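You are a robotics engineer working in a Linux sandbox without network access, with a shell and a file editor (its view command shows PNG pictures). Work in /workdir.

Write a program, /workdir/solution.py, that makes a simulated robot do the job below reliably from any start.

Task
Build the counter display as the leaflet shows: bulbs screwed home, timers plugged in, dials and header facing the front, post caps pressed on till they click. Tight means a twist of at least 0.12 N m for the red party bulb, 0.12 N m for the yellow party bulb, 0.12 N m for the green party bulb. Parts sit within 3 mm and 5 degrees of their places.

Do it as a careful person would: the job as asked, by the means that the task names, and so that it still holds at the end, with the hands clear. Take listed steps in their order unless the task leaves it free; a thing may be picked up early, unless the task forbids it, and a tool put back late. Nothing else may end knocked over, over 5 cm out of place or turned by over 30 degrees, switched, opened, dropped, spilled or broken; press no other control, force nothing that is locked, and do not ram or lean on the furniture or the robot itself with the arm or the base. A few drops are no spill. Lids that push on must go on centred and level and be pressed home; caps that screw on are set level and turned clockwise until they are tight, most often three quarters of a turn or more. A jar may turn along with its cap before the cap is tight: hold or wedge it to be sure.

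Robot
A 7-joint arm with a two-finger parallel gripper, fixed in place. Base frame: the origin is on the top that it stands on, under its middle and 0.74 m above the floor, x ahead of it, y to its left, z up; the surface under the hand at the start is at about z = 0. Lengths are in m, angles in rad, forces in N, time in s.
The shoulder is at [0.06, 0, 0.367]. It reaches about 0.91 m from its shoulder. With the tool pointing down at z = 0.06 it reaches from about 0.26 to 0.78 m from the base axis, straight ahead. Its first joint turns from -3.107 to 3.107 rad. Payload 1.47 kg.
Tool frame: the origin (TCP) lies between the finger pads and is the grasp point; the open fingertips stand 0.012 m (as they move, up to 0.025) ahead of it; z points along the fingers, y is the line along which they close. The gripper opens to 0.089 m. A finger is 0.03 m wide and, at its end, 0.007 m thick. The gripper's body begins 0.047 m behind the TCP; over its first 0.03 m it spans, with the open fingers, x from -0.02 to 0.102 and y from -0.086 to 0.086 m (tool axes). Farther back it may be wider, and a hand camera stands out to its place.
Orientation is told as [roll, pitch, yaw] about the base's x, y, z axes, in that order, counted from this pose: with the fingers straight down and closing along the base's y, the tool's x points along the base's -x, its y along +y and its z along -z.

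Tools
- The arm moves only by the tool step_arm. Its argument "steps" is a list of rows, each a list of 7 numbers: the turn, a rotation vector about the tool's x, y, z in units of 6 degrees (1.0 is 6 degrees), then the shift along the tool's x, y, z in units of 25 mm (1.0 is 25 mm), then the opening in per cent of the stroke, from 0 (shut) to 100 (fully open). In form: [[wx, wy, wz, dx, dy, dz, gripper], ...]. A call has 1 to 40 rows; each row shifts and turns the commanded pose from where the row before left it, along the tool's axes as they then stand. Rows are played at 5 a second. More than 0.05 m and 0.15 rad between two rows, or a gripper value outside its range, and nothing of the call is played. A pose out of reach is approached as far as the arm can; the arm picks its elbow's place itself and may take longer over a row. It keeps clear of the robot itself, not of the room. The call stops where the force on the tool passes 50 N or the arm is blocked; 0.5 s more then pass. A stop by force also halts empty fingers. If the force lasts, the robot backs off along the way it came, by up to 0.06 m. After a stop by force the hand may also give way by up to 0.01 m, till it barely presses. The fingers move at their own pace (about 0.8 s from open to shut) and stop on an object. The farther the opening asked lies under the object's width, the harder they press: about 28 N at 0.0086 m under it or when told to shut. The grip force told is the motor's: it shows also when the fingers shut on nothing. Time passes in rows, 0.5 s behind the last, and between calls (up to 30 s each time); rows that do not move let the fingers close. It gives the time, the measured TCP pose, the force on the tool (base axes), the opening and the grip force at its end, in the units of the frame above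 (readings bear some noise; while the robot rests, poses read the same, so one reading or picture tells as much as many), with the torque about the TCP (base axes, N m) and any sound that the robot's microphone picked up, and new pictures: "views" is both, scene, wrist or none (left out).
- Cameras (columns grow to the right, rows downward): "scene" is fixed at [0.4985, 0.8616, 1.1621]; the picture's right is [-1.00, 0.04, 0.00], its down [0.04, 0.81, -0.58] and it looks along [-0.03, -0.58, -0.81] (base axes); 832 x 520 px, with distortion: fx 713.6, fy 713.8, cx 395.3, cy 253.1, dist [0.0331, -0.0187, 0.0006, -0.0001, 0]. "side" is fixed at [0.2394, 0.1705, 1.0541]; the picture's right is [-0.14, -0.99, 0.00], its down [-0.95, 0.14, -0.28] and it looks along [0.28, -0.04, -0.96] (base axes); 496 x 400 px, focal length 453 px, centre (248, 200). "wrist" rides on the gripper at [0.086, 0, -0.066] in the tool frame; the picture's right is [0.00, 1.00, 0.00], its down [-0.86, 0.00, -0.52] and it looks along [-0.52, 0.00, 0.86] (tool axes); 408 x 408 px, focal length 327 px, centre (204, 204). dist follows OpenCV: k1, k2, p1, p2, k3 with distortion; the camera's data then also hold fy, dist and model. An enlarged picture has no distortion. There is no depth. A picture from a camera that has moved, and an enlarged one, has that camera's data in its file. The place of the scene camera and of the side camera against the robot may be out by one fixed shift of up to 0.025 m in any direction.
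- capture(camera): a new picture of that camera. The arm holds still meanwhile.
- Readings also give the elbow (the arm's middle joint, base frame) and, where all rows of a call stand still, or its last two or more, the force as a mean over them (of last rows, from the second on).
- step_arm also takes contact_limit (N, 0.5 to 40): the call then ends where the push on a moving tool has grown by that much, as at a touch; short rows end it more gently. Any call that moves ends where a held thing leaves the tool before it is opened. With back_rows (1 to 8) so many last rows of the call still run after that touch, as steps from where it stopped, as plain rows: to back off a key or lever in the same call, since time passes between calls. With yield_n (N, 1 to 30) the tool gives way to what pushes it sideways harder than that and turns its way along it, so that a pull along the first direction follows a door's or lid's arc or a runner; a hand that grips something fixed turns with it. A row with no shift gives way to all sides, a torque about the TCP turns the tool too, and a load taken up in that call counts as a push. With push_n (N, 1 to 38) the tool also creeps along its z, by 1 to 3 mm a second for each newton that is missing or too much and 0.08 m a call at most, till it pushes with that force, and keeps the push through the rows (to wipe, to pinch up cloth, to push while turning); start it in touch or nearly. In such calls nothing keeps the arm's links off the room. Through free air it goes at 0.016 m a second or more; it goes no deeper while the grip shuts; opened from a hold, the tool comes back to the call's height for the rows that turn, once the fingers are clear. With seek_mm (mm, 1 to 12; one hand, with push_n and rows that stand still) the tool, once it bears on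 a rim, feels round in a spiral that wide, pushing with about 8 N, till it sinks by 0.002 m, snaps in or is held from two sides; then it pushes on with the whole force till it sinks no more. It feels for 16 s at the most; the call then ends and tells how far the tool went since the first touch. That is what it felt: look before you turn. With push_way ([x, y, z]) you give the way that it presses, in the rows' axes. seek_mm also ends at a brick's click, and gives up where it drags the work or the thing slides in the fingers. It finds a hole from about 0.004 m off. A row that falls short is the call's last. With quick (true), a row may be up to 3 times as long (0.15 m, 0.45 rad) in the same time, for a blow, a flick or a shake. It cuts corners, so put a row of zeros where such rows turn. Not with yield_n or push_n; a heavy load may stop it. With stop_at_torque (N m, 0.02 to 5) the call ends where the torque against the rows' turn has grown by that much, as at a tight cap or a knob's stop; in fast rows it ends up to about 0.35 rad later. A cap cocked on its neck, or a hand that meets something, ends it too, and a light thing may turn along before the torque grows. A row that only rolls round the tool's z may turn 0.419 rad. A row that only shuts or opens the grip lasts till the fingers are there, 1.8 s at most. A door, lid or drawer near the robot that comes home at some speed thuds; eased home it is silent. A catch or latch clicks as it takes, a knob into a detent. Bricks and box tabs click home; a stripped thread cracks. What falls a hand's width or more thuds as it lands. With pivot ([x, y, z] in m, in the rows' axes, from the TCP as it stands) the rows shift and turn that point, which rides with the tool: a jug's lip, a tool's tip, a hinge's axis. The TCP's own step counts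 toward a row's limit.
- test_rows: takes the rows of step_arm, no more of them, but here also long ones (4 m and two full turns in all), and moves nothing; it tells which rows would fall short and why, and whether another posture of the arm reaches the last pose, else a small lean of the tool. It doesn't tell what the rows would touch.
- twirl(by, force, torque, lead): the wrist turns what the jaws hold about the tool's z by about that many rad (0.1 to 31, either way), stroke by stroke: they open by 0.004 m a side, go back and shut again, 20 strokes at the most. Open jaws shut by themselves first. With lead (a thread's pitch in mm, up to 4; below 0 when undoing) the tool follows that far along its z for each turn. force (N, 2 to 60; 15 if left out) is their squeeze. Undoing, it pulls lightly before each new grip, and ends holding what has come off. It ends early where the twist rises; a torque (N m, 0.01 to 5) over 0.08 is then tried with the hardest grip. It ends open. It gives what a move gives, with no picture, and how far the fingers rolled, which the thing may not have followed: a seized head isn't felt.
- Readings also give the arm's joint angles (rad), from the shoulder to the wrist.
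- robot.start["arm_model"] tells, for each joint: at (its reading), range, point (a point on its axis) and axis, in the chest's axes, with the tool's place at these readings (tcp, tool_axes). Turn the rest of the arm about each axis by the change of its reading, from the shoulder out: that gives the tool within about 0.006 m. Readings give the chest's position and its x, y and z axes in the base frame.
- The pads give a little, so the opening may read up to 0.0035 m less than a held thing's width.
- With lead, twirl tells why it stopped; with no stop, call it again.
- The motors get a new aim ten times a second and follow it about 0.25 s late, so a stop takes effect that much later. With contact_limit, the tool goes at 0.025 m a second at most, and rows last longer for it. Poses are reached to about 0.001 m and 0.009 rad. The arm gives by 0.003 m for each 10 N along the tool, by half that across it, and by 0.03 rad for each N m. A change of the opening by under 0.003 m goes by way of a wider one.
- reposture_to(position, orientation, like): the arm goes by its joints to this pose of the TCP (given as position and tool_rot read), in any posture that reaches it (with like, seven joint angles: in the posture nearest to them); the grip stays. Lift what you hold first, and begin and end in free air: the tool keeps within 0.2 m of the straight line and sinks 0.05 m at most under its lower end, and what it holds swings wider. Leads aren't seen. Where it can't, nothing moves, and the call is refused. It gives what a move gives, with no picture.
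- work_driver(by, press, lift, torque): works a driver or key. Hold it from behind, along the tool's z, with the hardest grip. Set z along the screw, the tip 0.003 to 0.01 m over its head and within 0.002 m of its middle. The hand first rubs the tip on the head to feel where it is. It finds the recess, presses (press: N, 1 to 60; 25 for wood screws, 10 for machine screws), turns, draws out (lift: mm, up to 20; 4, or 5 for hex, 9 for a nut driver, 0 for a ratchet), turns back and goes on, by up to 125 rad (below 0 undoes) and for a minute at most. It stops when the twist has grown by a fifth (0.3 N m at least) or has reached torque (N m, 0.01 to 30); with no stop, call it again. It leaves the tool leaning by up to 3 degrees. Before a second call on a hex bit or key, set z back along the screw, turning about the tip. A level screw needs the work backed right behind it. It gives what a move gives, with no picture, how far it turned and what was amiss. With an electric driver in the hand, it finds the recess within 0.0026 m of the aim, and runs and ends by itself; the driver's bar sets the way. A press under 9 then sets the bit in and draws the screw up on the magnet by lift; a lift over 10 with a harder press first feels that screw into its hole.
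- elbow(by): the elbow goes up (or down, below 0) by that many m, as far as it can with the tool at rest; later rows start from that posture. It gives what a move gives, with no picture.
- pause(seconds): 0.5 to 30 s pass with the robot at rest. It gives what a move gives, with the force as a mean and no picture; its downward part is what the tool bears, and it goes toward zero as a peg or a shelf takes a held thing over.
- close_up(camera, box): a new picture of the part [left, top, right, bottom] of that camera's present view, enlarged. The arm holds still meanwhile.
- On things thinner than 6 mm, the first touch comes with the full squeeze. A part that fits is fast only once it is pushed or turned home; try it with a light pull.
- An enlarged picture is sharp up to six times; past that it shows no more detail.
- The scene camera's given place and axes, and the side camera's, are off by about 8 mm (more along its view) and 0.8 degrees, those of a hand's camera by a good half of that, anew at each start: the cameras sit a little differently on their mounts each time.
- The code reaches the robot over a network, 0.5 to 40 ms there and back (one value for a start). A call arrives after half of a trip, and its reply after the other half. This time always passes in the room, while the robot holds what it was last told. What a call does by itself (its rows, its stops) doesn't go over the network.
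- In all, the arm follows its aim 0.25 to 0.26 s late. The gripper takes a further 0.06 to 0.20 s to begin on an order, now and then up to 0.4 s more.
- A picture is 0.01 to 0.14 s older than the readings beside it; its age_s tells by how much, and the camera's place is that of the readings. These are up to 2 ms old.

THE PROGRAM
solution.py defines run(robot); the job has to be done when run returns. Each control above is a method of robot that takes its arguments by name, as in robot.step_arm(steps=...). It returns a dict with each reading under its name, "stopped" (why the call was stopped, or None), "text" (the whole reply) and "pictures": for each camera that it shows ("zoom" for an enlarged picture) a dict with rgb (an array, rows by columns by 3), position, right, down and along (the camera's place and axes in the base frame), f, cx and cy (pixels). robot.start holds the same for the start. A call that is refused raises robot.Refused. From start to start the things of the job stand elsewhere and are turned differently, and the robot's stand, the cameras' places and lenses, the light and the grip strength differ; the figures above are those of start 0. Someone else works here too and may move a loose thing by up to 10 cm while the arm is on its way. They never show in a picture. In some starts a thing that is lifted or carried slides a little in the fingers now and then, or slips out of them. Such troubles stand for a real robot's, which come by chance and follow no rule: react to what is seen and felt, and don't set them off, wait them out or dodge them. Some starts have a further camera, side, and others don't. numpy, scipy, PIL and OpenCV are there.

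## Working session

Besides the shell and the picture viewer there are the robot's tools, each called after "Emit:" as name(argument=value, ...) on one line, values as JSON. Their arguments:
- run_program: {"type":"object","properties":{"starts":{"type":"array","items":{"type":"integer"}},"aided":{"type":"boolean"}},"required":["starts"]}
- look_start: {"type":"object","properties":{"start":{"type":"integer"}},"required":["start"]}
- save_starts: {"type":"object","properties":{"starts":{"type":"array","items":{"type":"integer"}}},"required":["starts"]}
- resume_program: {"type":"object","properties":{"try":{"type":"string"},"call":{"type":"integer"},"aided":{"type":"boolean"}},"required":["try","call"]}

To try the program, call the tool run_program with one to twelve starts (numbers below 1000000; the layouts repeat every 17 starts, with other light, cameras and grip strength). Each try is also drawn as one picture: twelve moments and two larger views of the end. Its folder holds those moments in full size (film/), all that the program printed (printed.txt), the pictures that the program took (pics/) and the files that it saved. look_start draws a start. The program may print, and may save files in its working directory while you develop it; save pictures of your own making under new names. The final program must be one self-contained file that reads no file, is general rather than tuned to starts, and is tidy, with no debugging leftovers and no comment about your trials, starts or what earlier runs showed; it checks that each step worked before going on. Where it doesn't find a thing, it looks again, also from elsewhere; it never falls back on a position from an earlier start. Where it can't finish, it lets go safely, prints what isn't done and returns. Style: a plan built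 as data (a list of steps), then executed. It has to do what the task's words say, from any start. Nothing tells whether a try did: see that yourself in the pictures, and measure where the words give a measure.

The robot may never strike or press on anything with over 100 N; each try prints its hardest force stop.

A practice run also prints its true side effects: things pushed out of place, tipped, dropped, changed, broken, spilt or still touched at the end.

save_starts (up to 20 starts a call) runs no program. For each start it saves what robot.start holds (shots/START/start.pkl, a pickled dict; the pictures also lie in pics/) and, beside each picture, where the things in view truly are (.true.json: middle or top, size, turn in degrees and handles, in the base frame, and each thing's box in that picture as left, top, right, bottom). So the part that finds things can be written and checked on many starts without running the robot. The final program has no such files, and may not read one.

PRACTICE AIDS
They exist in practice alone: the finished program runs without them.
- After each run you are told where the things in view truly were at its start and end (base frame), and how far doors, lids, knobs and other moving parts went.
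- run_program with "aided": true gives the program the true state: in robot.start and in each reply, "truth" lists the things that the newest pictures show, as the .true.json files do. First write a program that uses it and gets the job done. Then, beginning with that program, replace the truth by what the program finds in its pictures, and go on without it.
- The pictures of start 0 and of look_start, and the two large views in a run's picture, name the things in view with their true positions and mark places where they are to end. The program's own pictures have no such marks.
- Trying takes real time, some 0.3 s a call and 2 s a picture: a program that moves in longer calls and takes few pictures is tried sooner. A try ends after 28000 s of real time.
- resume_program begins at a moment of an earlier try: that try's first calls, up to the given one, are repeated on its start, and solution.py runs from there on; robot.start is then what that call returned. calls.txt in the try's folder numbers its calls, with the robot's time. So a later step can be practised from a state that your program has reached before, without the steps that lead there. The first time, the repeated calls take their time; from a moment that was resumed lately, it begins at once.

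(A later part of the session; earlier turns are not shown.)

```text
start 167: the program ran to its end; ended at 986 s after 606 calls; force stops 0; side effects: none; picture: runs/043_start167/film.png
truly, at the start (base frame, m): grooved post middle [0.286, 0.345, 0.098], turned -90.0 degrees; grooved post middle [0.386, 0.345, 0.098], turned -90.0 degrees; header board middle [0.346, 0.415, 0.074], turned 0.0 degrees; red price ticket middle [0.371, 0.265, 0.027], turned -90.0 degrees; yellow price ticket middle [0.441, 0.265, 0.027], turned -90.0 degrees; green price ticket middle [0.301, 0.265, 0.027], turned -90.0 degrees; post cap middle [0.231, 0.336, 0.018], turned -117.0 degrees; post cap middle [0.211, 0.26, 0.018], turned -90.0 degrees; red party bulb middle [0.432, -0.241, 0.048], turned 42.0 degrees; yellow party bulb middle [0.236, -0.225, 0.048], turned -90.0 degrees; green party bulb middle [0.312, -0.244, 0.048], turned 47.0 degrees; dial timer middle [0.271, -0.34, 0.04], turned -90.0 degrees; dial timer middle [0.401, -0.34, 0.04], turned -90.0 degrees; display leaflet middle [0.596, 0.02, 0.133], turned -90.0 degrees; display kit board middle [0.326, 0.02, 0.019], turned -90.0 degrees; display plinth middle [0.256, 0.02, 0.04], turned -90.0 degrees
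truly, at the end (base frame, m): grooved post middle [0.321, 0.14, 0.124], turned -90.0 degrees; grooved post middle [0.321, -0.1, 0.124], turned 90.0 degrees; header board middle [0.321, 0.019, 0.135], turned -90.0 degrees; red price ticket middle [0.189, 0.092, 0.053], turned 90.0 degrees; yellow price ticket middle [0.189, 0.02, 0.053], turned -90.0 degrees; green price ticket middle [0.189, -0.052, 0.053], turned -90.0 degrees; post cap middle [0.321, 0.14, 0.212], turned 90.0 degrees; post cap middle [0.321, -0.1, 0.212], turned -180.0 degrees; red party bulb middle [0.26, 0.092, 0.083], turned 39.0 degrees; yellow party bulb middle [0.26, 0.02, 0.083], turned -58.0 degrees; green party bulb middle [0.26, -0.052, 0.083], turned 54.0 degrees; dial timer middle [0.233, -0.128, 0.066], turned -90.0 degrees; dial timer middle [0.233, 0.168, 0.066], turned -90.0 degrees; display plinth middle [0.255, 0.02, 0.04], turned -90.0 degrees; display kit board middle [0.326, 0.02, 0.019], turned -90.0 degrees; display leaflet middle [0.596, 0.02, 0.133], turned -90.0 degrees
                                                                                                                                                                                                                                                                                                                                                                                                                                                                                                                                                                                                                                                                                                                                                                                                                                                                                                                                                                                                                                                                                                                                                                                                                                                                                                                                                                  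                                                                                                                                                                                                                                                                                                                                                                                                                                                                                                                                                                                                                                                                                                                                                                                                                                                                                                                                                                                                                                                                       plinth moved [ 0.  -1.4] worst (1.0, 'header') ['slot in the red ticket [-0.  0. -0.] yaw -180 tilt 0'] NOT DONE [] [] calls 606 real 677 cpu 110 pics 133

start 168: the program ran to its end; ended at 754 s after 474 calls; force stops 0; side effects: none; picture: runs/043_start168/film.png
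truly, at the start (base frame, m): grooved post middle [0.286, 0.645, 0.098], turned -90.0 degrees; grooved post middle [0.386, 0.645, 0.098], turned -90.0 degrees; header board middle [0.346, 0.715, 0.074], turned 0.0 degrees; red price ticket middle [0.371, 0.565, 0.027], turned -90.0 degrees; yellow price ticket middle [0.441, 0.565, 0.027], turned -90.0 degrees; green price ticket middle [0.301, 0.565, 0.027], turned -90.0 degrees; post cap middle [0.199, 0.616, 0.018], turned 151.0 degrees; post cap middle [0.211, 0.56, 0.018], turned -90.0 degrees; red party bulb middle [0.416, 0.075, 0.048], turned -90.0 degrees; yellow party bulb middle [0.236, 0.075, 0.048], turned -90.0 degrees; green party bulb middle [0.326, 0.075, 0.048], turned -90.0 degrees; dial timer middle [0.275, -0.016, 0.038], turned -5.0 degrees; dial timer middle [0.404, -0.015, 0.035], turned 38.0 degrees; display plinth middle [0.256, 0.32, 0.04], turned -90.0 degrees; display kit board middle [0.326, 0.32, 0.019], turned -90.0 degrees; display leaflet middle [0.596, 0.32, 0.133], turned -90.0 degrees
truly, at the end (base frame, m): grooved post middle [0.322, 0.44, 0.124], turned -90.0 degrees; grooved post middle [0.321, 0.2, 0.124], turned 90.0 degrees; header board middle [0.322, 0.321, 0.135], turned -90.0 degrees; red price ticket middle [0.191, 0.392, 0.053], turned -91.0 degrees; yellow price ticket middle [0.19, 0.32, 0.053], turned -90.0 degrees; green price ticket middle [0.19, 0.249, 0.053], turned -90.0 degrees; post cap middle [0.322, 0.44, 0.212], turned 180.0 degrees; post cap middle [0.321, 0.2, 0.212], turned 180.0 degrees; red party bulb middle [0.261, 0.392, 0.083], turned -29.0 degrees; yellow party bulb middle [0.261, 0.32, 0.083], turned -57.0 degrees; green party bulb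 middle [0.261, 0.248, 0.083], turned -58.0 degrees; dial timer middle [0.234, 0.173, 0.066], turned -90.0 degrees; dial timer middle [0.235, 0.469, 0.066], turned -90.0 degrees; display plinth middle [0.256, 0.32, 0.04], turned -90.0 degrees; display kit board middle [0.326, 0.32, 0.019], turned -90.0 degrees
                                                                                                                                                                                                                                                                                                                                                                                                                                                                                                                                                                                                                                                                                                                                                                                                                                                                                                                                                                                                                                                                                                                                                                                                                                                                                                                                                                                                                                                                                                                                                                                                                                                                                                                                                                                                                                                                                                                                                                                                                                                                                                                                                                        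                                                                                                                                                                                                                                                                                                                       plinth moved [0.3 0.3] worst (1.4, 'left timer') [] NOT DONE [] [] calls 474 real 501 cpu 61 pics 81

start 169: the program ran to its end; ended at 759 s after 479 calls; force stops 0; side effects: none; picture: runs/043_start169/film.png
truly, at the start (base frame, m): grooved post middle [0.694, 0.289, 0.098], turned -135.0 degrees; grooved post middle [0.764, 0.218, 0.098], turned -135.0 degrees; header board middle [0.786, 0.296, 0.074], turned -45.0 degrees; red price ticket middle [0.697, 0.172, 0.027], turned -135.0 degrees; yellow price ticket middle [0.747, 0.123, 0.027], turned -135.0 degrees; green price ticket middle [0.648, 0.222, 0.027], turned -135.0 degrees; post cap middle [0.654, 0.33, 0.018], turned -10.0 degrees; post cap middle [0.581, 0.282, 0.018], turned -135.0 degrees; red party bulb middle [0.383, -0.206, 0.048], turned -135.0 degrees; yellow party bulb middle [0.27, -0.062, 0.048], turned -60.0 degrees; green party bulb middle [0.319, -0.142, 0.048], turned -135.0 degrees; dial timer middle [0.199, -0.185, 0.04], turned -135.0 degrees; dial timer middle [0.306, -0.267, 0.04], turned -138.0 degrees; display plinth middle [0.443, 0.081, 0.04], turned -135.0 degrees; display kit board middle [0.492, 0.031, 0.019], turned -135.0 degrees; display leaflet middle [0.683, -0.16, 0.133], turned -135.0 degrees
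truly, at the end (base frame, m): grooved post middle [0.573, 0.119, 0.124], turned -135.0 degrees; grooved post middle [0.403, -0.05, 0.124], turned 45.0 degrees; header board middle [0.488, 0.034, 0.135], turned -135.0 degrees; red price ticket middle [0.446, 0.179, 0.053], turned -135.0 degrees; yellow price ticket middle [0.394, 0.128, 0.053], turned -135.0 degrees; green price ticket middle [0.343, 0.077, 0.053], turned -135.0 degrees; post cap middle [0.403, -0.05, 0.212], turned -45.0 degrees; post cap middle [0.573, 0.119, 0.212], turned -135.0 degrees; red party bulb middle [0.496, 0.128, 0.083], turned -73.0 degrees; yellow party bulb middle [0.445, 0.077, 0.083], turned -28.0 degrees; green party bulb middle [0.394, 0.027, 0.083], turned -104.0 degrees; dial timer middle [0.531, 0.202, 0.066], turned -135.0 degrees; dial timer middle [0.322, -0.007, 0.066], turned -135.0 degrees; display plinth middle [0.441, 0.081, 0.04], turned -135.0 degrees; display kit board middle [0.492, 0.031, 0.019], turned -135.0 degrees
                                                                                                                                                                                                                                                                                                                                                                                                                                                                                                                                                                                                                                                                                                                                                                                                                                                                                                                                                                                                                                                                                                                                                                                                                                                                                                                                                                                                              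                                                                                                                                                                                                                                                                                                                                                                                                                                                                                                                                                                                                                                                                                                                                                                                                                                                                                                                                                                                                                                                                              plinth moved [ 1.  -1.2] worst (1.6, 'right timer') [] NOT DONE [] [] calls 479 real 511 cpu 65 pics 82

start 170: the program ran to its end; ended at 923 s after 619 calls; force stops 0; side effects: none; picture: runs/043_start170/film.png
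truly, at the start (base frame, m): grooved post middle [0.694, 0.289, 0.098], turned -135.0 degrees; grooved post middle [0.764, 0.218, 0.098], turned -135.0 degrees; header board middle [0.786, 0.296, 0.074], turned -45.0 degrees; red price ticket middle [0.697, 0.172, 0.027], turned -135.0 degrees; yellow price ticket middle [0.747, 0.123, 0.027], turned -135.0 degrees; green price ticket middle [0.648, 0.222, 0.027], turned -135.0 degrees; post cap middle [0.63, 0.331, 0.018], turned -135.0 degrees; post cap middle [0.581, 0.282, 0.018], turned -135.0 degrees; red party bulb middle [0.372, -0.224, 0.048], turned -34.0 degrees; yellow party bulb middle [0.255, -0.079, 0.048], turned -135.0 degrees; green party bulb middle [0.319, -0.142, 0.048], turned -135.0 degrees; dial timer middle [0.199, -0.185, 0.04], turned -135.0 degrees; dial timer middle [0.291, -0.277, 0.04], turned -135.0 degrees; display plinth middle [0.443, 0.081, 0.04], turned -135.0 degrees; display kit board middle [0.492, 0.031, 0.019], turned -135.0 degrees
truly, at the end (base frame, m): grooved post middle [0.573, 0.119, 0.124], turned -135.0 degrees; grooved post middle [0.404, -0.051, 0.124], turned 45.0 degrees; header board middle [0.488, 0.035, 0.135], turned -135.0 degrees; red price ticket middle [0.446, 0.178, 0.053], turned -135.0 degrees; yellow price ticket middle [0.395, 0.127, 0.053], turned -135.0 degrees; green price ticket middle [0.343, 0.076, 0.053], turned -135.0 degrees; post cap middle [0.404, -0.051, 0.212], turned 135.0 degrees; post cap middle [0.573, 0.119, 0.212], turned 135.0 degrees; red party bulb middle [0.496, 0.128, 0.083], turned 21.0 degrees; yellow party bulb middle [0.445, 0.077, 0.083], turned -102.0 degrees; green party bulb middle [0.394, 0.026, 0.083],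 turned -103.0 degrees; dial timer middle [0.322, -0.008, 0.066], turned -135.0 degrees; dial timer middle [0.531, 0.201, 0.066], turned -135.0 degrees; display plinth middle [0.442, 0.081, 0.04], turned -135.0 degrees; display kit board middle [0.492, 0.031, 0.019], turned -135.0 degrees; display leaflet middle [0.699, -0.153, 0.133], turned -135.0 degrees
                                                                                                                                                                                                                                                                                                                                                                                                                                                                                                                                                                                                                                                                                                                                                                                                                                                                                                                                                                                                                                                                                                                                                                                                                                                                                                                                                                                                                                                                                                                                                                                                                                                                                                                                                                                                                                                                                                                                                                                                                                                                                                                        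                                                                                                                                                                                                                                                                                                                                                                  plinth moved [ 0.1 -1. ] worst (1.6, 'green ticket') [] NOT DONE [] [] calls 619 real 592 cpu 84 pics 115

start 171: the program ran to its end; ended at 765 s after 457 calls; force stops 0; side effects: none; picture: runs/043_start171/film.png
truly, at the start (base frame, m): grooved post middle [0.694, 0.289, 0.098], turned -135.0 degrees; grooved post middle [0.764, 0.218, 0.098], turned -135.0 degrees; header board middle [0.786, 0.296, 0.074], turned -45.0 degrees; red price ticket middle [0.697, 0.172, 0.027], turned -135.0 degrees; yellow price ticket middle [0.747, 0.123, 0.027], turned -135.0 degrees; green price ticket middle [0.648, 0.222, 0.027], turned -135.0 degrees; post cap middle [0.63, 0.331, 0.018], turned -135.0 degrees; post cap middle [0.583, 0.262, 0.018], turned -3.0 degrees; red party bulb middle [0.378, -0.227, 0.048], turned -43.0 degrees; yellow party bulb middle [0.255, -0.079, 0.048], turned -135.0 degrees; green party bulb middle [0.319, -0.142, 0.048], turned -135.0 degrees; dial timer middle [0.199, -0.185, 0.04], turned -135.0 degrees; dial timer middle [0.291, -0.277, 0.04], turned -135.0 degrees; display plinth middle [0.443, 0.081, 0.04], turned -135.0 degrees; display kit board middle [0.492, 0.031, 0.019], turned -135.0 degrees
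truly, at the end (base frame, m): grooved post middle [0.573, 0.117, 0.124], turned -135.0 degrees; grooved post middle [0.403, -0.052, 0.124], turned 45.0 degrees; header board middle [0.488, 0.033, 0.135], turned -135.0 degrees; red price ticket middle [0.445, 0.177, 0.053], turned -134.0 degrees; yellow price ticket middle [0.394, 0.126, 0.053], turned -135.0 degrees; green price ticket middle [0.343, 0.075, 0.053], turned -135.0 degrees; post cap middle [0.573, 0.117, 0.212], turned -136.0 degrees; post cap middle [0.403, -0.052, 0.212], turned -45.0 degrees; red party bulb middle [0.496, 0.127, 0.083], turned 14.0 degrees; yellow party bulb middle [0.445, 0.076, 0.083], turned -105.0 degrees; green party bulb middle [0.394, 0.025, 0.083], turned -104.0 degrees; dial timer middle [0.322, -0.009, 0.066], turned -135.0 degrees; dial timer middle [0.531, 0.2, 0.066], turned -135.0 degrees; display plinth middle [0.441, 0.079, 0.04], turned -135.0 degrees; display kit board middle [0.492, 0.031, 0.019], turned -135.0 degrees
                                                                                                                                                                                                                                                                                                                                                                                                                                                                                                                                                                                                                                                                                                                                                                                                                                                                                                                                                                                                                                                                                                                                                                                                                                                                                                                                                                                                              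                                                                                                                                                                                                                                                                                                                                                                                                                                                                                                                                                                                                                                                                                                                                                                                                                                                                                                                                                                                                                                                                                plinth moved [1.2 0.4] worst (1.6, 'right timer') [] NOT DONE [] [] calls 457 real 508 cpu 55 pics 74
```

```bash
cd /workdir/dev && python3 brief.py 43:161 43:163 43:167 43:170
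```

```text
##### /workdir/runs/043_start161
== screw in the red bulb call 31 t=61
 hold 44 foot shift [-0. -1.2 -0. ] turn [ 1.1 -0.1 0. ] err [-1.8 -1. 0.2] yaw - tilt 1.4/2 sup 0.79 n 114
== screw in the yellow bulb call 87 t=157
 ~moved 92 t=161 yellow bulb [231. -4. 48.] -> [209. -27. 51.] yaw 17.0 33.0 tilt 163 tcp [216. 6. 128.]
 spot 93 yellow bulb False err [21.3 23.4 -0.8] yaw - tilt 0.0/163 sup 0.28 n 26
 ~moved 94 t=163 yellow bulb [209. -27. 49.] -> [ 267. -150. 17.] yaw 33.0 -139.0 tilt 73 tcp [174. 6. 210.]
 study 93 - 95 yellow bulb False at [200. -19. 35.] views 1 err [-37.3 145.8 31.2] yaw - tilt 0.0/73 sup 0.19 n 15 cpu 0
 ~moved 96 t=164 yellow bulb [ 267. -150. 17.] -> [ 278. -152. 17.] yaw -139.0 -144.0 tilt 73 tcp [171. -29. 206.]
 study 95 - 97 yellow bulb False at [196. -57. 35.] views 1 err [-47.9 147.9 31.2] yaw - tilt 0.0/73 sup 0.06 n 4 cpu 0
 study 97 - 99 yellow bulb False at [233. -13. 35.] views 1 err [-47.9 147.9 31.2] yaw - tilt 0.0/73 sup 0.07 n 4 cpu 0
screw in the yellow bulb: there is no way to take hold of it
screw in the yellow bulb: there is no way to take hold of it
screw in the yellow bulb: there is no way to take hold of it
== screw in the green bulb call 128 t=194
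 touch 143 foot [72.2 6. 58.7] goal [72. 5. 56.5] F [ 0. -0.7 -0.8] M [-2.8 -1.4 2. ]
 stroke 165 twist 0.02 F [ 6.5 -3.8 0.5] gap 43.8 q7 1.43 tcp [ 73.7 5.8 104.5] [0.086]
 stroke 173 twist 0.03 F [-0.7 -6.3 -0.4] gap 44.0 q7 1.46 tcp [ 73.2 5.9 103.8] [0.083]
== screw in the yellow bulb call 183 t=287
screw in the yellow bulb: there is no way to take hold of it
screw in the yellow bulb: there is no way to take hold of it
screw in the yellow bulb: there is no way to take hold of it
##### /workdir/runs/043_start163
 study 17 - 21 dial timer True at [351. 151. 35.] views 2 err [ 0.5 0.9 -3. ] yaw 0 tilt 0.0/0 sup 0.94 n 188 cpu 3
== screw in the red bulb call 26 t=48
 hold 39 foot shift [ 2.9 5.2 -0.4] turn [-5.4 2.5 0. ] err [0.2 0.1 0.7] yaw - tilt 5.8/7 sup 0.86 n 130
== plug in the left timer call 193 t=331
 confirm 214 True views 1 0.42 err [0.2 1.2 0.2] yaw 0 tilt 0.5/0 true off [-0.2 -1.7 1. ] sup 0.55 n 56
== slot in the red ticket call 233 t=390
 touch 250 foot [-72. -67.6 41.6] goal [-72. -66. 37.2] F [ 0.7 -1.7 1.1] M [ 0. -4.2 3. ]
 ~stopped 251 stopped in row 2: it sank and bears again, or is held from two sides
== slot in the yellow ticket call 258 t=428
 ~stopped 272 stopped in row 8: the held thing left the tool
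 ~moved 272 t=447 yellow ticket [-243. 185. 117.] -> [-228. 134. 16.] yaw -135.0 -142.0 tilt 73 tcp [-163. 56. 189.]
slot in the yellow ticket: the part has left the fingers
 spot 274 yellow ticket False err [ 70.7 -79. 36.9] yaw 7 tilt 6.3/73 sup 0.16 n 12
== stand up the right post call 351 t=572
 ~stopped 362 stopped in row 24: the held thing left the tool
 ~moved 362 t=592 grooved post [-325. 130. 188.] -> [-152. 164. 98.] yaw -135.0 155.0 tilt 1 tcp [-110. 166. 347.]
stand up the right post: the part has left the fingers
 spot 365 grooved post False err [42.8 2.2 -0.5] yaw -16 tilt 1.0/0 sup 0.10 n 9
##### /workdir/runs/043_start167
 study 25 - 36 post cap False at [-310. -22. 35.] views 3 err [ 6.6 -20.2 -0. ] yaw 27 tilt 0.0/0 sup 0.06 n 8 cpu 5
 study 36 - 45 post cap False at [-458. -88. 35.] views 3 err [ 6.6 -20.2 -0. ] yaw 27 tilt 0.0/0 sup 0.01 n 1 cpu 2
   (33 failed looks)
== screw in the red bulb call 137 t=265
 ~moved 141 reposture_to t=271 red bulb [260. 176. 48.] -> [277. 156. 26.] yaw 42.0 56.0 tilt 73 tcp [276. 180. 127.]
 spot 142 red bulb False err [-17.1 19.4 22.2] yaw - tilt 0.0/73 sup 0.29 n 26
 hold 159 foot shift [-0.5 -5.3 1.8] turn [ 3.3 -0.8 -3.8] err [ 0.5 -1.1 0.3] yaw - tilt 5.0/5 sup 0.75 n 109
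 hold 162 foot shift [-0.1 -0. 0.1] turn [ 0. -0.1 -0.1] err [-0.3 -1.7 0.4] yaw - tilt 0.4/1 sup 0.70 n 101
== screw in the yellow bulb call 204 t=376
 stroke 229 twist 0.01 F [-2.6 7. 2.1] gap 43.9 q7 1.85 tcp [ -0.4 5. 104.9] [0.09]
== screw in the green bulb call 259 t=471
 stroke 288 twist -0.01 F [ 0.2 -9.3 0.6] gap 43.8 q7 1.72 tcp [ 73.3 5.2 103.8] [0.088]
 stroke 292 twist 0.04 F [ 0.6 -6.1 -0.4] gap 44.1 q7 1.71 tcp [ 72.8 5.2 105.3] [0.087]
 stroke 296 twist -0.01 F [-0.6 -8.9 0.7] gap 43.6 q7 1.68 tcp [ 73. 5. 104.4] [0.086]
== plug in the left timer call 314 t=565
 touch 328 foot [-146.1 -21.7 56.9] goal [-148. -22. 50.] F [-0.8 0.4 -1.2] M [-3. 0. -2.]
 ~stopped 329 stopped in row 2: the arm was blocked (arm near the robot's body)
 ~stopped 330 stopped in row 2: the arm was blocked (arm near the robot's body)
 sunk 330 13.0 of 19.0
 ~moved 338 t=611 dial timer [-148. -23. 72.] -> [-149. -23. 66.] yaw -90.0 -90.0 tilt 0 tcp [-149. -22. 119.]
== plug in the right timer call 342 t=615
 ~slide 352 dial timer [ 0.1 -0.2 3.6] tilt 4
 hold 354 foot shift [-1.9 -0.5 3.8] turn [-0. -4.2 -0.1] err [ 0.2 -0.1 0.2] yaw 0 tilt 4.3/4 sup 0.34 n 46
== slot in the red ticket call 365 t=646
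 touch 385 foot [-68.9 -65.5 47. ] goal [-81.1 -66. 46.2] F [-0.8 0.9 -0.4] M [ 5. -2. -3.]
 touch 386 foot [-70.2 -65.6 47. ] goal [-81.1 -66. 46.2] F [ 0.5 0.3 -0.6] M [ 6. -3. -0.]
 touch 387 foot [-70.6 -65.7 47.2] goal [-81.1 -66. 46.2] F [-0.5 2.5 -0.8] M [5. 1. 1.]
== slot in the yellow ticket call 398 t=694
 touch 415 foot [ 0.8 -64.4 44.3] goal [ -0. -66. 37.2] F [-0.7 -0.1 0.9] M [ 1. -2. -0.]
 ~stopped 416 stopped in row 2: it sank and bears again, or is held from two sides
== slot in the green ticket call 423 t=729
 touch 442 foot [ 72. -65.5 42.7] goal [ 72. -66. 37.2] F [-0.7 1.1 1.4] M [ 1. 5. -2.]
 ~stopped 443 stopped in row 2: it sank and bears again, or is held from two sides
 confirm 452 True views 2 0.43 err [ 0.4 -0.5 1.2] yaw 0 tilt 1.2/0 true off [-0.8 0.5 0. ] sup 0.97 n 31
== press on the left cap call 539 t=889
 spot 542 post cap False err [ 6.5 -20.3 -0. ] yaw 27 tilt 0.0/0 sup 0.20 n 9
##### /workdir/runs/043_start170
== plug in the left timer call 186 t=321
 ~stopped 195 stopped in row 15: the held thing left the tool
 ~moved 195 t=336 dial timer [359. 145. 79.] -> [186. 173. 35.] yaw -135.0 -135.0 tilt 24 tcp [ 86. 164. 155.]
plug in the left timer: the part has left the fingers
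 spot 198 dial timer False err [-99.5 -8.4 2. ] yaw 1 tilt 0.6/24 sup 0.07 n 7
 ~stopped 211 stopped in row 10: the held thing left the tool
 ~moved 211 t=359 dial timer [186. 173. 75.] -> [128. 178. 35.] yaw -135.0 -133.0 tilt 24 tcp [ 43. 145. 139.]
plug in the left timer: the part has left the fingers
 spot 214 dial timer False err [-84.5 -20.8 0.8] yaw -5 tilt 16.6/24 sup 0.08 n 8
== slot in the yellow ticket call 286 t=472
 ~slide 302 yellow ticket [1.3 0.1 4.1] tilt 14
 touch 306 foot [ -0.4 -65.8 45.8] goal [ -9.1 -66. 46.2] F [ 0.8 0.1 -0. ] M [ 3.5 -3.5 -1. ]
 touch 307 foot [ -0.5 -65.8 46.3] goal [ -9.1 -66. 46.2] F [ 0.6 0.6 -0.2] M [-2.1 -4.9 -3. ]
 touch 309 foot [ 0.7 -65.9 38.6] goal [ 1. -66. 38.] F [ 0.1 -0. 1.2] M [ 4.2 2.8 -3. ]
 sunk 312 5.6 of 9.2
== stand up the right post call 367 t=586
 ~stopped 378 stopped in row 17: the held thing left the tool
 ~moved 378 t=603 grooved post [-325. 130. 186.] -> [-214. 208. 17.] yaw -136.0 79.0 tilt 90 tcp [-76. 137. 331.]
stand up the right post: the part has left the fingers
 spot 381 grooved post False err [ 43.7 60.5 -27.7] yaw -105 tilt 9.3/0 sup 0.24 n 21
 choose 389 lean 0 seat 90 roll 0 w 16 stopover [-203. 97. 17.] tilt 89
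 ~slide 397 grooved post [-0.2 0.3 3.9] tilt 94
 hold 399 foot shift [-2.5 0.2 -0.2] turn [ 0. -4. -0.1] err [-2.6 -3. -2.5] yaw 0 tilt 94.2/94 sup 0.95 n 37
 touch 402 foot [-204.3 99.1 14.8] goal [-202.7 98.9 7. ] F [0.8 0.4 0.6] M [-0.7 2.1 1. ]
stand up the right post: there is no free way
stand up the right post: there is no free way
stand up the right post: there is no free way
 hold 422 foot shift [-0.1 -0.4 -1.4] turn [ 0. 0.7 -0. ] err [-0.1 -1. 3.3] yaw 0 tilt 0.6/0 sup 0.40 n 40
 sunk 429 32.4 of 35.0
 confirm 438 False views 3 35.63 err [-0. -0.2 -0.5] yaw -2 tilt 0.2/0 true off [ 0.5 -0.2 0.5] sup 0.70 n 192
stand up the right post: it does not sit in its place
 hold 451 foot shift [16.7 -3.4 -4.7] turn [ 0.6 3. -0.1] err [13.7 2.1 3.9] yaw 0 tilt 3.1/1 sup 0.55 n 57
 sunk 461 31.5 of 35.0
 confirm 470 False views 3 35.62 err [14.6 3.8 0.6] yaw -178 tilt 0.4/5 true off [-15. -4.4 0.5] sup 0.40 n 111
 spot 475 grooved post True err [ 3.8 -2.7 -0.5] yaw -175 tilt 3.3/5 sup 0.67 n 56
stand up the right post: it does not sit in its place
 spot 481 grooved post False err [ 3.8 -2.7 -0.5] yaw -175 tilt 3.3/5 sup 0.60 n 65
 study 481 - 484 grooved post False at [ 9. 55. 35.] views 1 err [ 3.8 -2.7 -0.5] yaw -175 tilt 3.3/5 sup 0.88 n 21 cpu 1
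== slide in the header call 520 t=791
 confirm 562 True views 1 0.45 err [ 1.6 -0.1 1.3] yaw 0 tilt 0.4/0 true off [-1.7 0.4 -0. ] sup 0.56 n 30
```

```bash
cd /workdir && grep -H "~moved.*party bulb" runs/0*/printed.txt | grep -v "tilt [0-9] \|tilt 1[0-9] " | sed 's/runs\///; s/\/printed.txt: *~moved//; s/ party bulb//; s/  */ /g' | cut -c1-170 | tail -60
```

```text
023_start17 452 step_arm t=1042 yellow [10. -1. 77.] -> [10. -1. 78.] yaw 76.0 80.0 tilt 66 tcp [ -1. 6. 108.]
023_start17 455 step_arm t=1049 yellow [10. -1. 78.] -> [-14. 8. 77.] yaw 80.0 -95.0 tilt 64 tcp [ -1. 4. 107.]
023_start17 459 step_arm t=1058 yellow [-12. 8. 78.] -> [12. 4. 77.] yaw -93.0 93.0 tilt 65 tcp [ -2. 7. 108.]
023_start17 463 step_arm t=1067 yellow [11. 5. 78.] -> [-15. 6. 78.] yaw 96.0 -77.0 tilt 65 tcp [ -1. 6. 107.]
023_start17 467 step_arm t=1076 yellow [-14. 5. 78.] -> [13. 8. 78.] yaw -73.0 115.0 tilt 67 tcp [ -1. 6. 106.]
023_start17 471 step_arm t=1085 yellow [12. 8. 78.] -> [-13. 2. 78.] yaw 116.0 -55.0 tilt 68 tcp [ 1. 5. 105.]
023_start17 479 step_arm t=1098 yellow [-12. 1. 78.] -> [13. 9. 78.] yaw -49.0 139.0 tilt 67 tcp [ 0. 4. 106.]
023_start17 483 step_arm t=1107 yellow [13. 9. 78.] -> [-11. -1. 78.] yaw 139.0 -32.0 tilt 68 tcp [ -0. 4. 105.]
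023_start17 487 step_arm t=1115 yellow [-11. -1. 78.] -> [12. 13. 78.] yaw -32.0 154.0 tilt 68 tcp [ 1. 5. 105.]
023_start17 491 step_arm t=1124 yellow [11. 13. 78.] -> [-10. -5. 78.] yaw 154.0 -18.0 tilt 68 tcp [ -0. 5. 105.]
023_start17 495 step_arm t=1132 yellow [-9. -4. 78.] -> [ 8. 18. 78.] yaw -18.0 169.0 tilt 68 tcp [ 0. 6. 105.]
023_start17 499 step_arm t=1140 yellow [ 6. 18. 78.] -> [-4. -9. 78.] yaw 178.0 7.0 tilt 68 tcp [ 0. 5. 105.]
023_start17 503 step_arm t=1148 yellow [-4. -9. 78.] -> [-0. 18. 78.] yaw 9.0 -163.0 tilt 68 tcp [ -1. 5. 105.]
023_start17 507 step_arm t=1156 yellow [ 1. 18. 78.] -> [ 1. -8. 78.] yaw -164.0 24.0 tilt 67 tcp [ -0. 5. 106.]
023_start17 511 step_arm t=1164 yellow [ 1. -8. 78.] -> [-3. 18. 78.] yaw 24.0 -149.0 tilt 67 tcp [ 0. 5. 105.]
023_start17 515 step_arm t=1172 yellow [-3. 18. 78.] -> [ 4. -8. 78.] yaw -150.0 39.0 tilt 67 tcp [ -0. 5. 105.]
023_start17 519 step_arm t=1180 yellow [ 5. -7. 78.] -> [-6. 16. 78.] yaw 40.0 -134.0 tilt 67 tcp [ 0. 5. 106.]
023_start17 523 step_arm t=1189 yellow [-6. 16. 78.] -> [ 8. -6. 78.] yaw -134.0 52.0 tilt 66 tcp [ 0. 4. 107.]
023_start17 531 step_arm t=1202 yellow [ 8. -6. 78.] -> [-6. 17. 77.] yaw 53.0 -123.0 tilt 63 tcp [ 1. 6. 107.]
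023_start17 532 step_arm t=1203 yellow [-6. 17. 77.] -> [-5. 17. 78.] yaw -123.0 -121.0 tilt 67 tcp [ 2. 6. 106.]
023_start17 535 step_arm t=1211 yellow [-5. 17. 78.] -> [ 6. -8. 77.] yaw -121.0 64.0 tilt 64 tcp [ -1. 4. 107.]
023_start17 539 step_arm t=1219 yellow [ 5. -7. 78.] -> [-9. 17. 78.] yaw 67.0 -107.0 tilt 65 tcp [ -1. 5. 108.]
023_start17 543 step_arm t=1228 yellow [-7. 16. 78.] -> [ 8. -4. 77.] yaw -106.0 80.0 tilt 64 tcp [ -1. 7. 108.]
023_start17 547 step_arm t=1237 yellow [ 8. -4. 78.] -> [-11. 13. 77.] yaw 83.0 -91.0 tilt 64 tcp [ -0. 5. 107.]
023_start17 551 step_arm t=1246 yellow [-10. 12. 78.] -> [11. 1. 77.] yaw -90.0 96.0 tilt 64 tcp [ -1. 6. 107.]
023_start17 555 step_arm t=1256 yellow [10. 1. 78.] -> [-14. 7. 78.] yaw 99.0 -72.0 tilt 65 tcp [ -1. 5. 107.]
023_start17 559 step_arm t=1264 yellow [-13. 6. 78.] -> [13. 6. 78.] yaw -72.0 117.0 tilt 66 tcp [ -0. 5. 105.]
023_start17 563 step_arm t=1272 yellow [13. 6. 78.] -> [-13. 3. 78.] yaw 118.0 -53.0 tilt 68 tcp [ 0. 5. 106.]
023_start17 567 step_arm t=1280 yellow [-13. 2. 78.] -> [13. 8. 78.] yaw -55.0 134.0 tilt 67 tcp [ 1. 5. 105.]
023_start17 571 step_arm t=1288 yellow [13. 8. 78.] -> [-11. 1. 78.] yaw 134.0 -37.0 tilt 68 tcp [ 1. 5. 106.]
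023_start17 575 step_arm t=1297 yellow [-11. 1. 78.] -> [11. 11. 78.] yaw -38.0 150.0 tilt 67 tcp [ 1. 5. 105.]
023_start17 583 step_arm t=1310 yellow [11. 12. 78.] -> [-6. -1. 78.] yaw 150.0 -22.0 tilt 68 tcp [ 2. 6. 106.]
023_start17 587 step_arm t=1318 yellow [-7. -1. 78.] -> [ 6. 11. 78.] yaw -24.0 163.0 tilt 66 tcp [ -1. 5. 106.]
023_start17 591 step_arm t=1327 yellow [ 6. 13. 78.] -> [-3. -6. 78.] yaw 180.0 9.0 tilt 67 tcp [ -1. 5. 105.]
023_start17 595 step_arm t=1335 yellow [-3. -6. 78.] -> [ 1. 17. 78.] yaw 9.0 -164.0 tilt 67 tcp [ -0. 5. 105.]
023_start17 599 step_arm t=1343 yellow [ 1. 17. 78.] -> [ 1. -8. 78.] yaw -165.0 23.0 tilt 67 tcp [ 0. 5. 105.]
023_start17 603 step_arm t=1351 yellow [ 1. -7. 78.] -> [-3. 18. 78.] yaw 23.0 -151.0 tilt 66 tcp [ 0. 6. 106.]
023_start17 607 step_arm t=1360 yellow [-2. 18. 78.] -> [ 6. -8. 78.] yaw -151.0 36.0 tilt 66 tcp [ 1. 4. 105.]
023_start17 611 step_arm t=1368 yellow [ 6. -8. 78.] -> [-6. 15. 78.] yaw 38.0 -135.0 tilt 67 tcp [ 0. 5. 105.]
023_start17 615 step_arm t=1377 yellow [-6. 15. 78.] -> [ 8. -4. 78.] yaw -136.0 50.0 tilt 66 tcp [ 0. 6. 106.]
023_start17 619 step_arm t=1385 yellow [ 8. -4. 78.] -> [-9. 14. 77.] yaw 51.0 -123.0 tilt 64 tcp [ 1. 5. 107.]
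023_start17 623 step_arm t=1394 yellow [-8. 14. 78.] -> [11. -2. 77.] yaw -122.0 63.0 tilt 64 tcp [ 1. 6. 107.]
023_start17 627 step_arm t=1402 yellow [11. -1. 78.] -> [-14. 10. 78.] yaw 69.0 -105.0 tilt 65 tcp [ -1. 5. 107.]
034_start87 42 step_arm t=121 green [165. 53. 99.] -> [168. 70. 50.] yaw -90.0 -89.0 tilt 65 tcp [165. 55. 154.]
034_start91 28 step_arm t=75 green [175. 52. 138.] -> [169. 61. 51.] yaw -135.0 -139.0 tilt 71 tcp [175. 52. 160.]
034_start91 82 step_arm t=179 green [164. 61. 51.] -> [165. 56. 52.] yaw -136.0 -127.0 tilt 72 tcp [163. 48. 68.]
034_start91 83 step_arm t=180 green [165. 56. 52.] -> [161. 52. 52.] yaw -127.0 -116.0 tilt 73 tcp [163. 46. 68.]
034_start91 90 step_arm t=198 green [ 61. 169. 34.] -> [ 66. 166. 26.] yaw -98.0 -106.0 tilt 73 tcp [ 55. 165. 49.]
037_start110 95 step_arm t=227 yellow [231. -4. 48.] -> [252. 23. 42.] yaw 17.0 16.0 tilt 60 tcp [218. 6. 126.]
037_start110 96 capture t=227 yellow [252. 23. 42.] -> [251. 30. 29.] yaw 16.0 22.0 tilt 68 tcp [218. 6. 126.]
037_start110 97 step_arm t=229 yellow [251. 30. 29.] -> [275. 40. 26.] yaw 22.0 83.0 tilt 73 tcp [260. 45. 208.]
037_start115 47 step_arm t=156 red [237. 180. 48.] -> [147. 192. 41.] yaw -90.0 -98.0 tilt 41 tcp [236. 180. 130.]
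037_start115 48 capture t=156 red [147. 192. 41.] -> [137. 190. 31.] yaw -98.0 -109.0 tilt 62 tcp [236. 180. 130.]
037_start115 49 reposture_to t=163 red [137. 190. 31.] -> [136. 190. 26.] yaw -109.0 -121.0 tilt 73 tcp [152. 234. 207.]
042_start144 113 step_arm t=207 yellow [230. -4. 48.] -> [262. 36. 45.] yaw 17.0 -26.0 tilt 145 tcp [220. 9. 127.]
042_start144 115 step_arm t=208 yellow [262. 35. 45.] -> [251. 13. 35.] yaw -26.0 -7.0 tilt 107 tcp [220. 9. 127.]
043_start161 92 step_arm t=161 yellow [231. -4. 48.] -> [209. -27. 51.] yaw 17.0 33.0 tilt 163 tcp [216. 6. 128.]
043_start161 94 step_arm t=163 yellow [209. -27. 49.] -> [ 267. -150. 17.] yaw 33.0 -139.0 tilt 73 tcp [174. 6. 210.]
043_start161 96 step_arm t=164 yellow [ 267. -150. 17.] -> [ 278. -152. 17.] yaw -139.0 -144.0 tilt 73 tcp [171. -29. 206.]
043_start167 141 reposture_to t=271 red [260. 176. 48.] -> [277. 156. 26.] yaw 42.0 56.0 tilt 73 tcp [276. 180. 127.]
```

View /workdir/runs/043_start161/film.png

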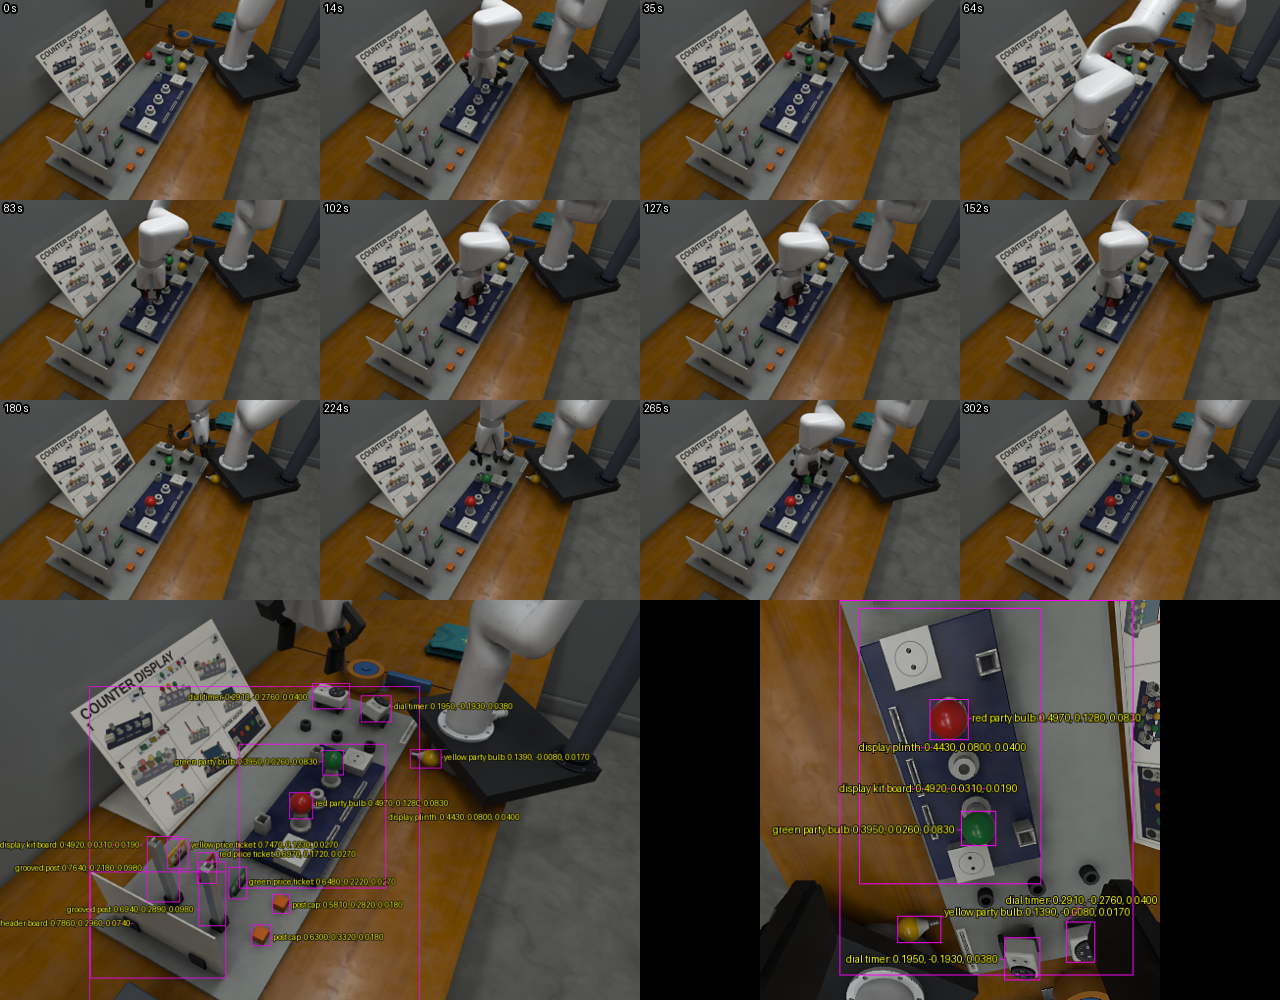

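```bash
cd /workdir && for d in runs/0*; do s=${d##*start}; if [ $((s%17)) = 8 ]; then echo $d $(grep -c "== screw in the yellow" $d/printed.txt) $(grep -m1 "~moved.*yellow party" $d/printed.txt); fi; done; echo; grep -H "~moved" runs/03[5-9]*/printed.txt runs/04*/printed.txt | sed 's/runs\///; s/\/printed.txt: *~moved//; s/  */ /g' | awk '{k=$1; if(!(k in s)){s[k]=1; print}}' | cut -c1-175; sed -n 86,95p runs/043_start161/calls.txt; cat dev/exp_hdr.py | head -30
```

```text
runs/002_start8 0
runs/003_start8 0
runs/037_start110 1 ~moved 95 step_arm t=227 yellow party bulb [231. -4. 48.] -> [252. 23. 42.] yaw 17.0 16.0 tilt 60 tcp [218. 6. 126.]
runs/042_start144 1 ~moved 113 step_arm t=207 yellow party bulb [230. -4. 48.] -> [262. 36. 45.] yaw 17.0 -26.0 tilt 145 tcp [220. 9. 127.]
runs/043_start161 2 ~moved 92 step_arm t=161 yellow party bulb [231. -4. 48.] -> [209. -27. 51.] yaw 17.0 33.0 tilt 163 tcp [216. 6. 128.]

036_start103 31 step_arm t=108 post cap [-228. -30. 18.] -> [-243. -50. 20.] yaw -3.0 39.0 tilt 90 tcp [-244. -85. 51.]
036_start92 56 step_arm t=142 red price ticket [-245. 116. 27.] -> [-245. 119. 27.] yaw -90.0 -90.0 tilt 11 tcp [-242. 81. 139.]
037_start107 348 step_arm t=668 grooved post [-326. 131. 188.] -> [-119. 212. 56.] yaw -135.0 134.0 tilt 62 tcp [-44. 132. 333.]
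037_start108 334 step_arm t=641 grooved post [-325. 130. 188.] -> [ 35. 140. 17.] yaw -133.0 123.0 tilt 90 tcp [-22. 148. 356.]
037_start110 95 step_arm t=227 yellow party bulb [231. -4. 48.] -> [252. 23. 42.] yaw 17.0 16.0 tilt 60 tcp [218. 6. 126.]
037_start113 404 reposture_to t=799 header board [ 15. 66. 169.] -> [ 15. 47. 168.] yaw -136.0 -137.0 tilt 59 tcp [-16. 16. 296.]
037_start114 271 step_arm t=577 red price ticket [-71. -66. 53.] -> [-71. -68. 53.] yaw -90.0 -90.0 tilt 7 tcp [-69. -71. 75.]
037_start115 47 step_arm t=156 red party bulb [237. 180. 48.] -> [147. 192. 41.] yaw -90.0 -98.0 tilt 41 tcp [236. 180. 130.]
037_start133 246 step_arm t=486 red price ticket [-244. 115. 28.] -> [-246. 112. 27.] yaw -90.0 -90.0 tilt 11 tcp [-237. 116. 93.]
040_start113 143 step_arm t=983 header board [-394. 107. 109.] -> [-393. 133. 74.] yaw -45.0 -45.0 tilt 2 tcp [-392. 88. 176.]
041_start113 409 step_arm t=1071 header board [-395. 130. 79.] -> [-395. 128. 74.] yaw -45.0 -45.0 tilt 0 tcp [-394. 92. 141.]
042_start143 248 step_arm t=419 red price ticket [-71. -67. 55.] -> [-72. -68. 53.] yaw -90.0 -90.0 tilt 0 tcp [-62. -66. 80.]
042_start144 113 step_arm t=207 yellow party bulb [230. -4. 48.] -> [262. 36. 45.] yaw 17.0 -26.0 tilt 145 tcp [220. 9. 127.]
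042_start150 287 step_arm t=488 yellow price ticket [ 1. -66. 53.] -> [ 1. -67. 53.] yaw -89.0 -90.0 tilt 0 tcp [ 1. -63. 73.]
042_start151 217 step_arm t=381 dial timer [-149. -23. 70.] -> [-149. -21. 70.] yaw -90.0 -90.0 tilt 0 tcp [-147. -46. 88.]
043_start160 437 step_arm t=681 post cap [-238. -44. 58.] -> [137. 109. 30.] yaw -89.0 -69.0 tilt 58 tcp [224. 166. 273.]
043_start161 92 step_arm t=161 yellow party bulb [231. -4. 48.] -> [209. -27. 51.] yaw 17.0 33.0 tilt 163 tcp [216. 6. 128.]
043_start162 336 step_arm t=569 green price ticket [ 74. -66. 53.] -> [ 73. -67. 53.] yaw -134.0 -135.0 tilt 5 tcp [ 75. -63. 77.]
043_start163 272 step_arm t=447 yellow price ticket [-243. 185. 117.] -> [-228. 134. 16.] yaw -135.0 -142.0 tilt 73 tcp [-163. 56. 189.]
043_start165 195 reposture_to t=340 dial timer [347. 154. 40.] -> [284. 168. 36.] yaw 103.0 114.0 tilt 23 tcp [348. 154. 121.]
043_start167 141 reposture_to t=271 red party bulb [260. 176. 48.] -> [277. 156. 26.] yaw 42.0 56.0 tilt 73 tcp [276. 180. 127.]
043_start168 209 step_arm t=368 dial timer [-149. -23. 71.] -> [-149. -21. 71.] yaw -90.0 -90.0 tilt 0 tcp [-147. -46. 85.]
043_start169 196 reposture_to t=340 dial timer [342. 150. 40.] -> [286. 148. 37.] yaw -138.0 -138.0 tilt 41 tcp [343. 149. 115.]
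043_start170 195 step_arm t=336 dial timer [359. 145. 79.] -> [186. 173. 35.] yaw -135.0 -135.0 tilt 24 tcp [ 86. 164. 155.]
86 156.6 s reposture_to
87 156.6 s capture
88 157.1 s test_rows
89 157.1 s test_rows
90 158.3 s step_arm
91 160.4 s reposture_to
92 161.3 s step_arm
93 161.3 s capture
94 162.6 s step_arm
95 162.6 s capture

STATE={'mount': [[0.999961, -0.001969, -0.008643, -0.000527], [0.002, 0.999991, 0.003627, -0.003354], [0.008636, -0.003644, 0.999956, 0.005595], [0.0, 0.0, 0.0, 1.0]], 'balance': [1.003682017326355, 0.9804720282554626, 1.0165159702301025], 'kit': [[-0.706176, 0.708036, 2e-06, 0.406313], [-0.708036, -0.706176, 3e-06, 0.044984], [4e-06, 1e-06, 1.0, 7e-06], [0.0, 0.0, 0.0, 1.0]], 'board': [[-0.707519, 0.706695, 2e-06, 0.406799], [-0.706695, -0.707519, 3e-06, 0.045154], [4e-06, 1e-06, 1.0, 7e-06], [0.0, 0.0, 0.0, 1.0]], 'poses': [[[-0.706176, 0.708037, 0.000146, 0.460736], [-0.708023, -0.706163, 0.006159, 0.09249], [0.004464, 0.004246, 0.999981, 0.044658], [0.0, 0.0, 0.0, 1.0]], [[-0.706176, 0.708035, -0.001274, 0.409795], [-0.708036, -0.706174, 0.002078, 0.041416], [0.000572, 0.00237, 0.999997, 0.044265], [0.0, 0.0, 0.0, 1.0]], [[-0.706176, 0.708036, -0.000926, 0.358996], [-0.708036, -0.706176, 0.000466, -0.0095], [-0.000324, 0.000985, 0.999999, 0.044165], [0.0, 0.0, 0.0, 1.0]], [[-0.697864, 0.716217, -0.004503, 0.495098], [-0.7162, -0.697762, 0.013625, 0.165459], [0.006616, 0.012733, 0.999897, 0.038209], [0.0, 0.0, 0.0, 1.0]], [[-0.711585, 0.702587, 0.004308, 0.286301], [-0.702599, -0.711558, -0.006391, -0.044262], [-0.001425, -0.007575, 0.99997, 0.037852], [0.0, 0.0, 0.0, 1.0]], [[-0.704353, 0.709792, 0.00905, 0.410451], [-0.709848, -0.704268, -0.011082, 0.142465], [-0.001493, -0.01423, 0.999898, 0.035647], [0.0, 0.0, 0.0, 1.0]], [[-0.711103, 0.703058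, 0.006508, 0.359446], [-0.703085, -0.711041, -0.009591, 0.091798], [-0.002116, -0.011396, 0.999933, 0.036101], [0.0, 0.0, 0.0, 1.0]], [[-0.703268, 0.710919, 0.002859, 0.30862], [-0.710902, -0.703209, -0.01072, 0.040746], [-0.005611, -0.009572, 0.999938, 0.036379], [0.0, 0.0, 0.0, 1.0]], [[-0.722206, 0.691678, 0.00103, 0.537689], [-0.691674, -0.722194, -0.004839, 0.083309], [-0.002603, -0.004207, 0.999988, 0.033848], [0.0, 0.0, 0.0, 1.0]], [[0.699834, -0.714304, -0.00155, 0.368211], [0.714305, 0.699834, 0.000732, -0.086537], [0.000562, -0.001619, 0.999999, 0.03512], [0.0, 0.0, 0.0, 1.0]], [[0.706346, 0.707855, -0.004101, 0.750378], [-0.707867, 0.706334, -0.004094, 0.261149], [-1e-06, 0.005795, 0.999983, 0.008881], [0.0, 0.0, 0.0, 1.0]], [[0.710126, 0.704075, 0.0, 0.594173], [-0.704075, 0.710126, 0.0, 0.296174], [0.0, 0.0, 1.0, 0.009007], [0.0, 0.0, 0.0, 1.0]], [[-0.690071, 0.723742, 0.0, 0.544421], [-0.723742, -0.690071, 0.0, 0.248022], [0.0, 0.0, 1.0, 0.009017], [0.0, 0.0, 0.0, 1.0]]], 'camera': [[-0.000225, -0.85586, -0.517208, 0.086176], [1.0, -0.000368, 0.000174, -0.000254], [-0.00034, -0.517208, 0.85586, -0.067026], [0.0, 0.0, 0.0, 1.0]]}

def run(robot):
    b=setup(robot);plan=b.plan;cell=b.cell
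    S={k:np.array(v) for k,v in STATE.items()}
    b.eyes.mount,b.eyes.balance,cell.kit,cell.board,b.arm.camera,b.arm.sightings=S['mount'],S['balance'].astype('f'),S['kit'],S['board'],S['camera'],80
    cell.parts=[Part(k,T) for (k,_),T in zip(HOMES,S['poses'])]
    for p,s in zip(cell.parts[:10],plan): p.fitted=True;s.part=p;s.state='done'
    step=plan[10]
    class Done(Exception): pass
    _line=Builder.line_up;_push=Builder.push_in
    def stop(self,step,mouth): raise Done()
    def state(tag):
        b.arm.picture();t=[t for t in SPY.things if 'header' in t['name']][0];cell.held.pose=b.arm.tool@cell.hold
        print('   >',tag,SPY.n,SPY.err(cell.held),'foot',1000*apply(inv(cell.kit),cell.held.pose[:3,3]),'M',100*cell.kit[:3,:3].T@SPY.last['ft_torque']);return abs(t['tilt']-tilt_of(cell.held.pose)/DEG)
    _glide=Arm.glide
    def glide(self,*g,**k):
        if cell.held and abs(g[-1][2,3]-self.tool[2,3]-.007)<1e-6: state('caught')
        _glide(self,*g,**k)
    Arm.glide=glide
    for dx,dy,dyaw in ((0,0,0),(2,0,0),(-2,2,0),(4.5,0,0),(-7,0,0),(0,4.5,0),(0,0,4),(-4,-4,0)):
        Builder.line_up=lambda self,step:(_line(self,step)[0]@pose((dx*.001,dy*.001,0),dyaw*.001/.119*Z),0);Builder.push_in=stop
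        try:
            if not cell.held: b.fetch(step)
            print('TRY',dx,dy,dyaw)
            b.ease_in(step)
        except Done:
            bad=state('in');b.arm.glide(raised(b.arm.tool,.05),pace=.008)
            if bad>1.5 or dx==-7: b.set_down(b.taken_from@pose(.04*X*(dx==-7)));cell.parts[10].pose=b.taken_from
```

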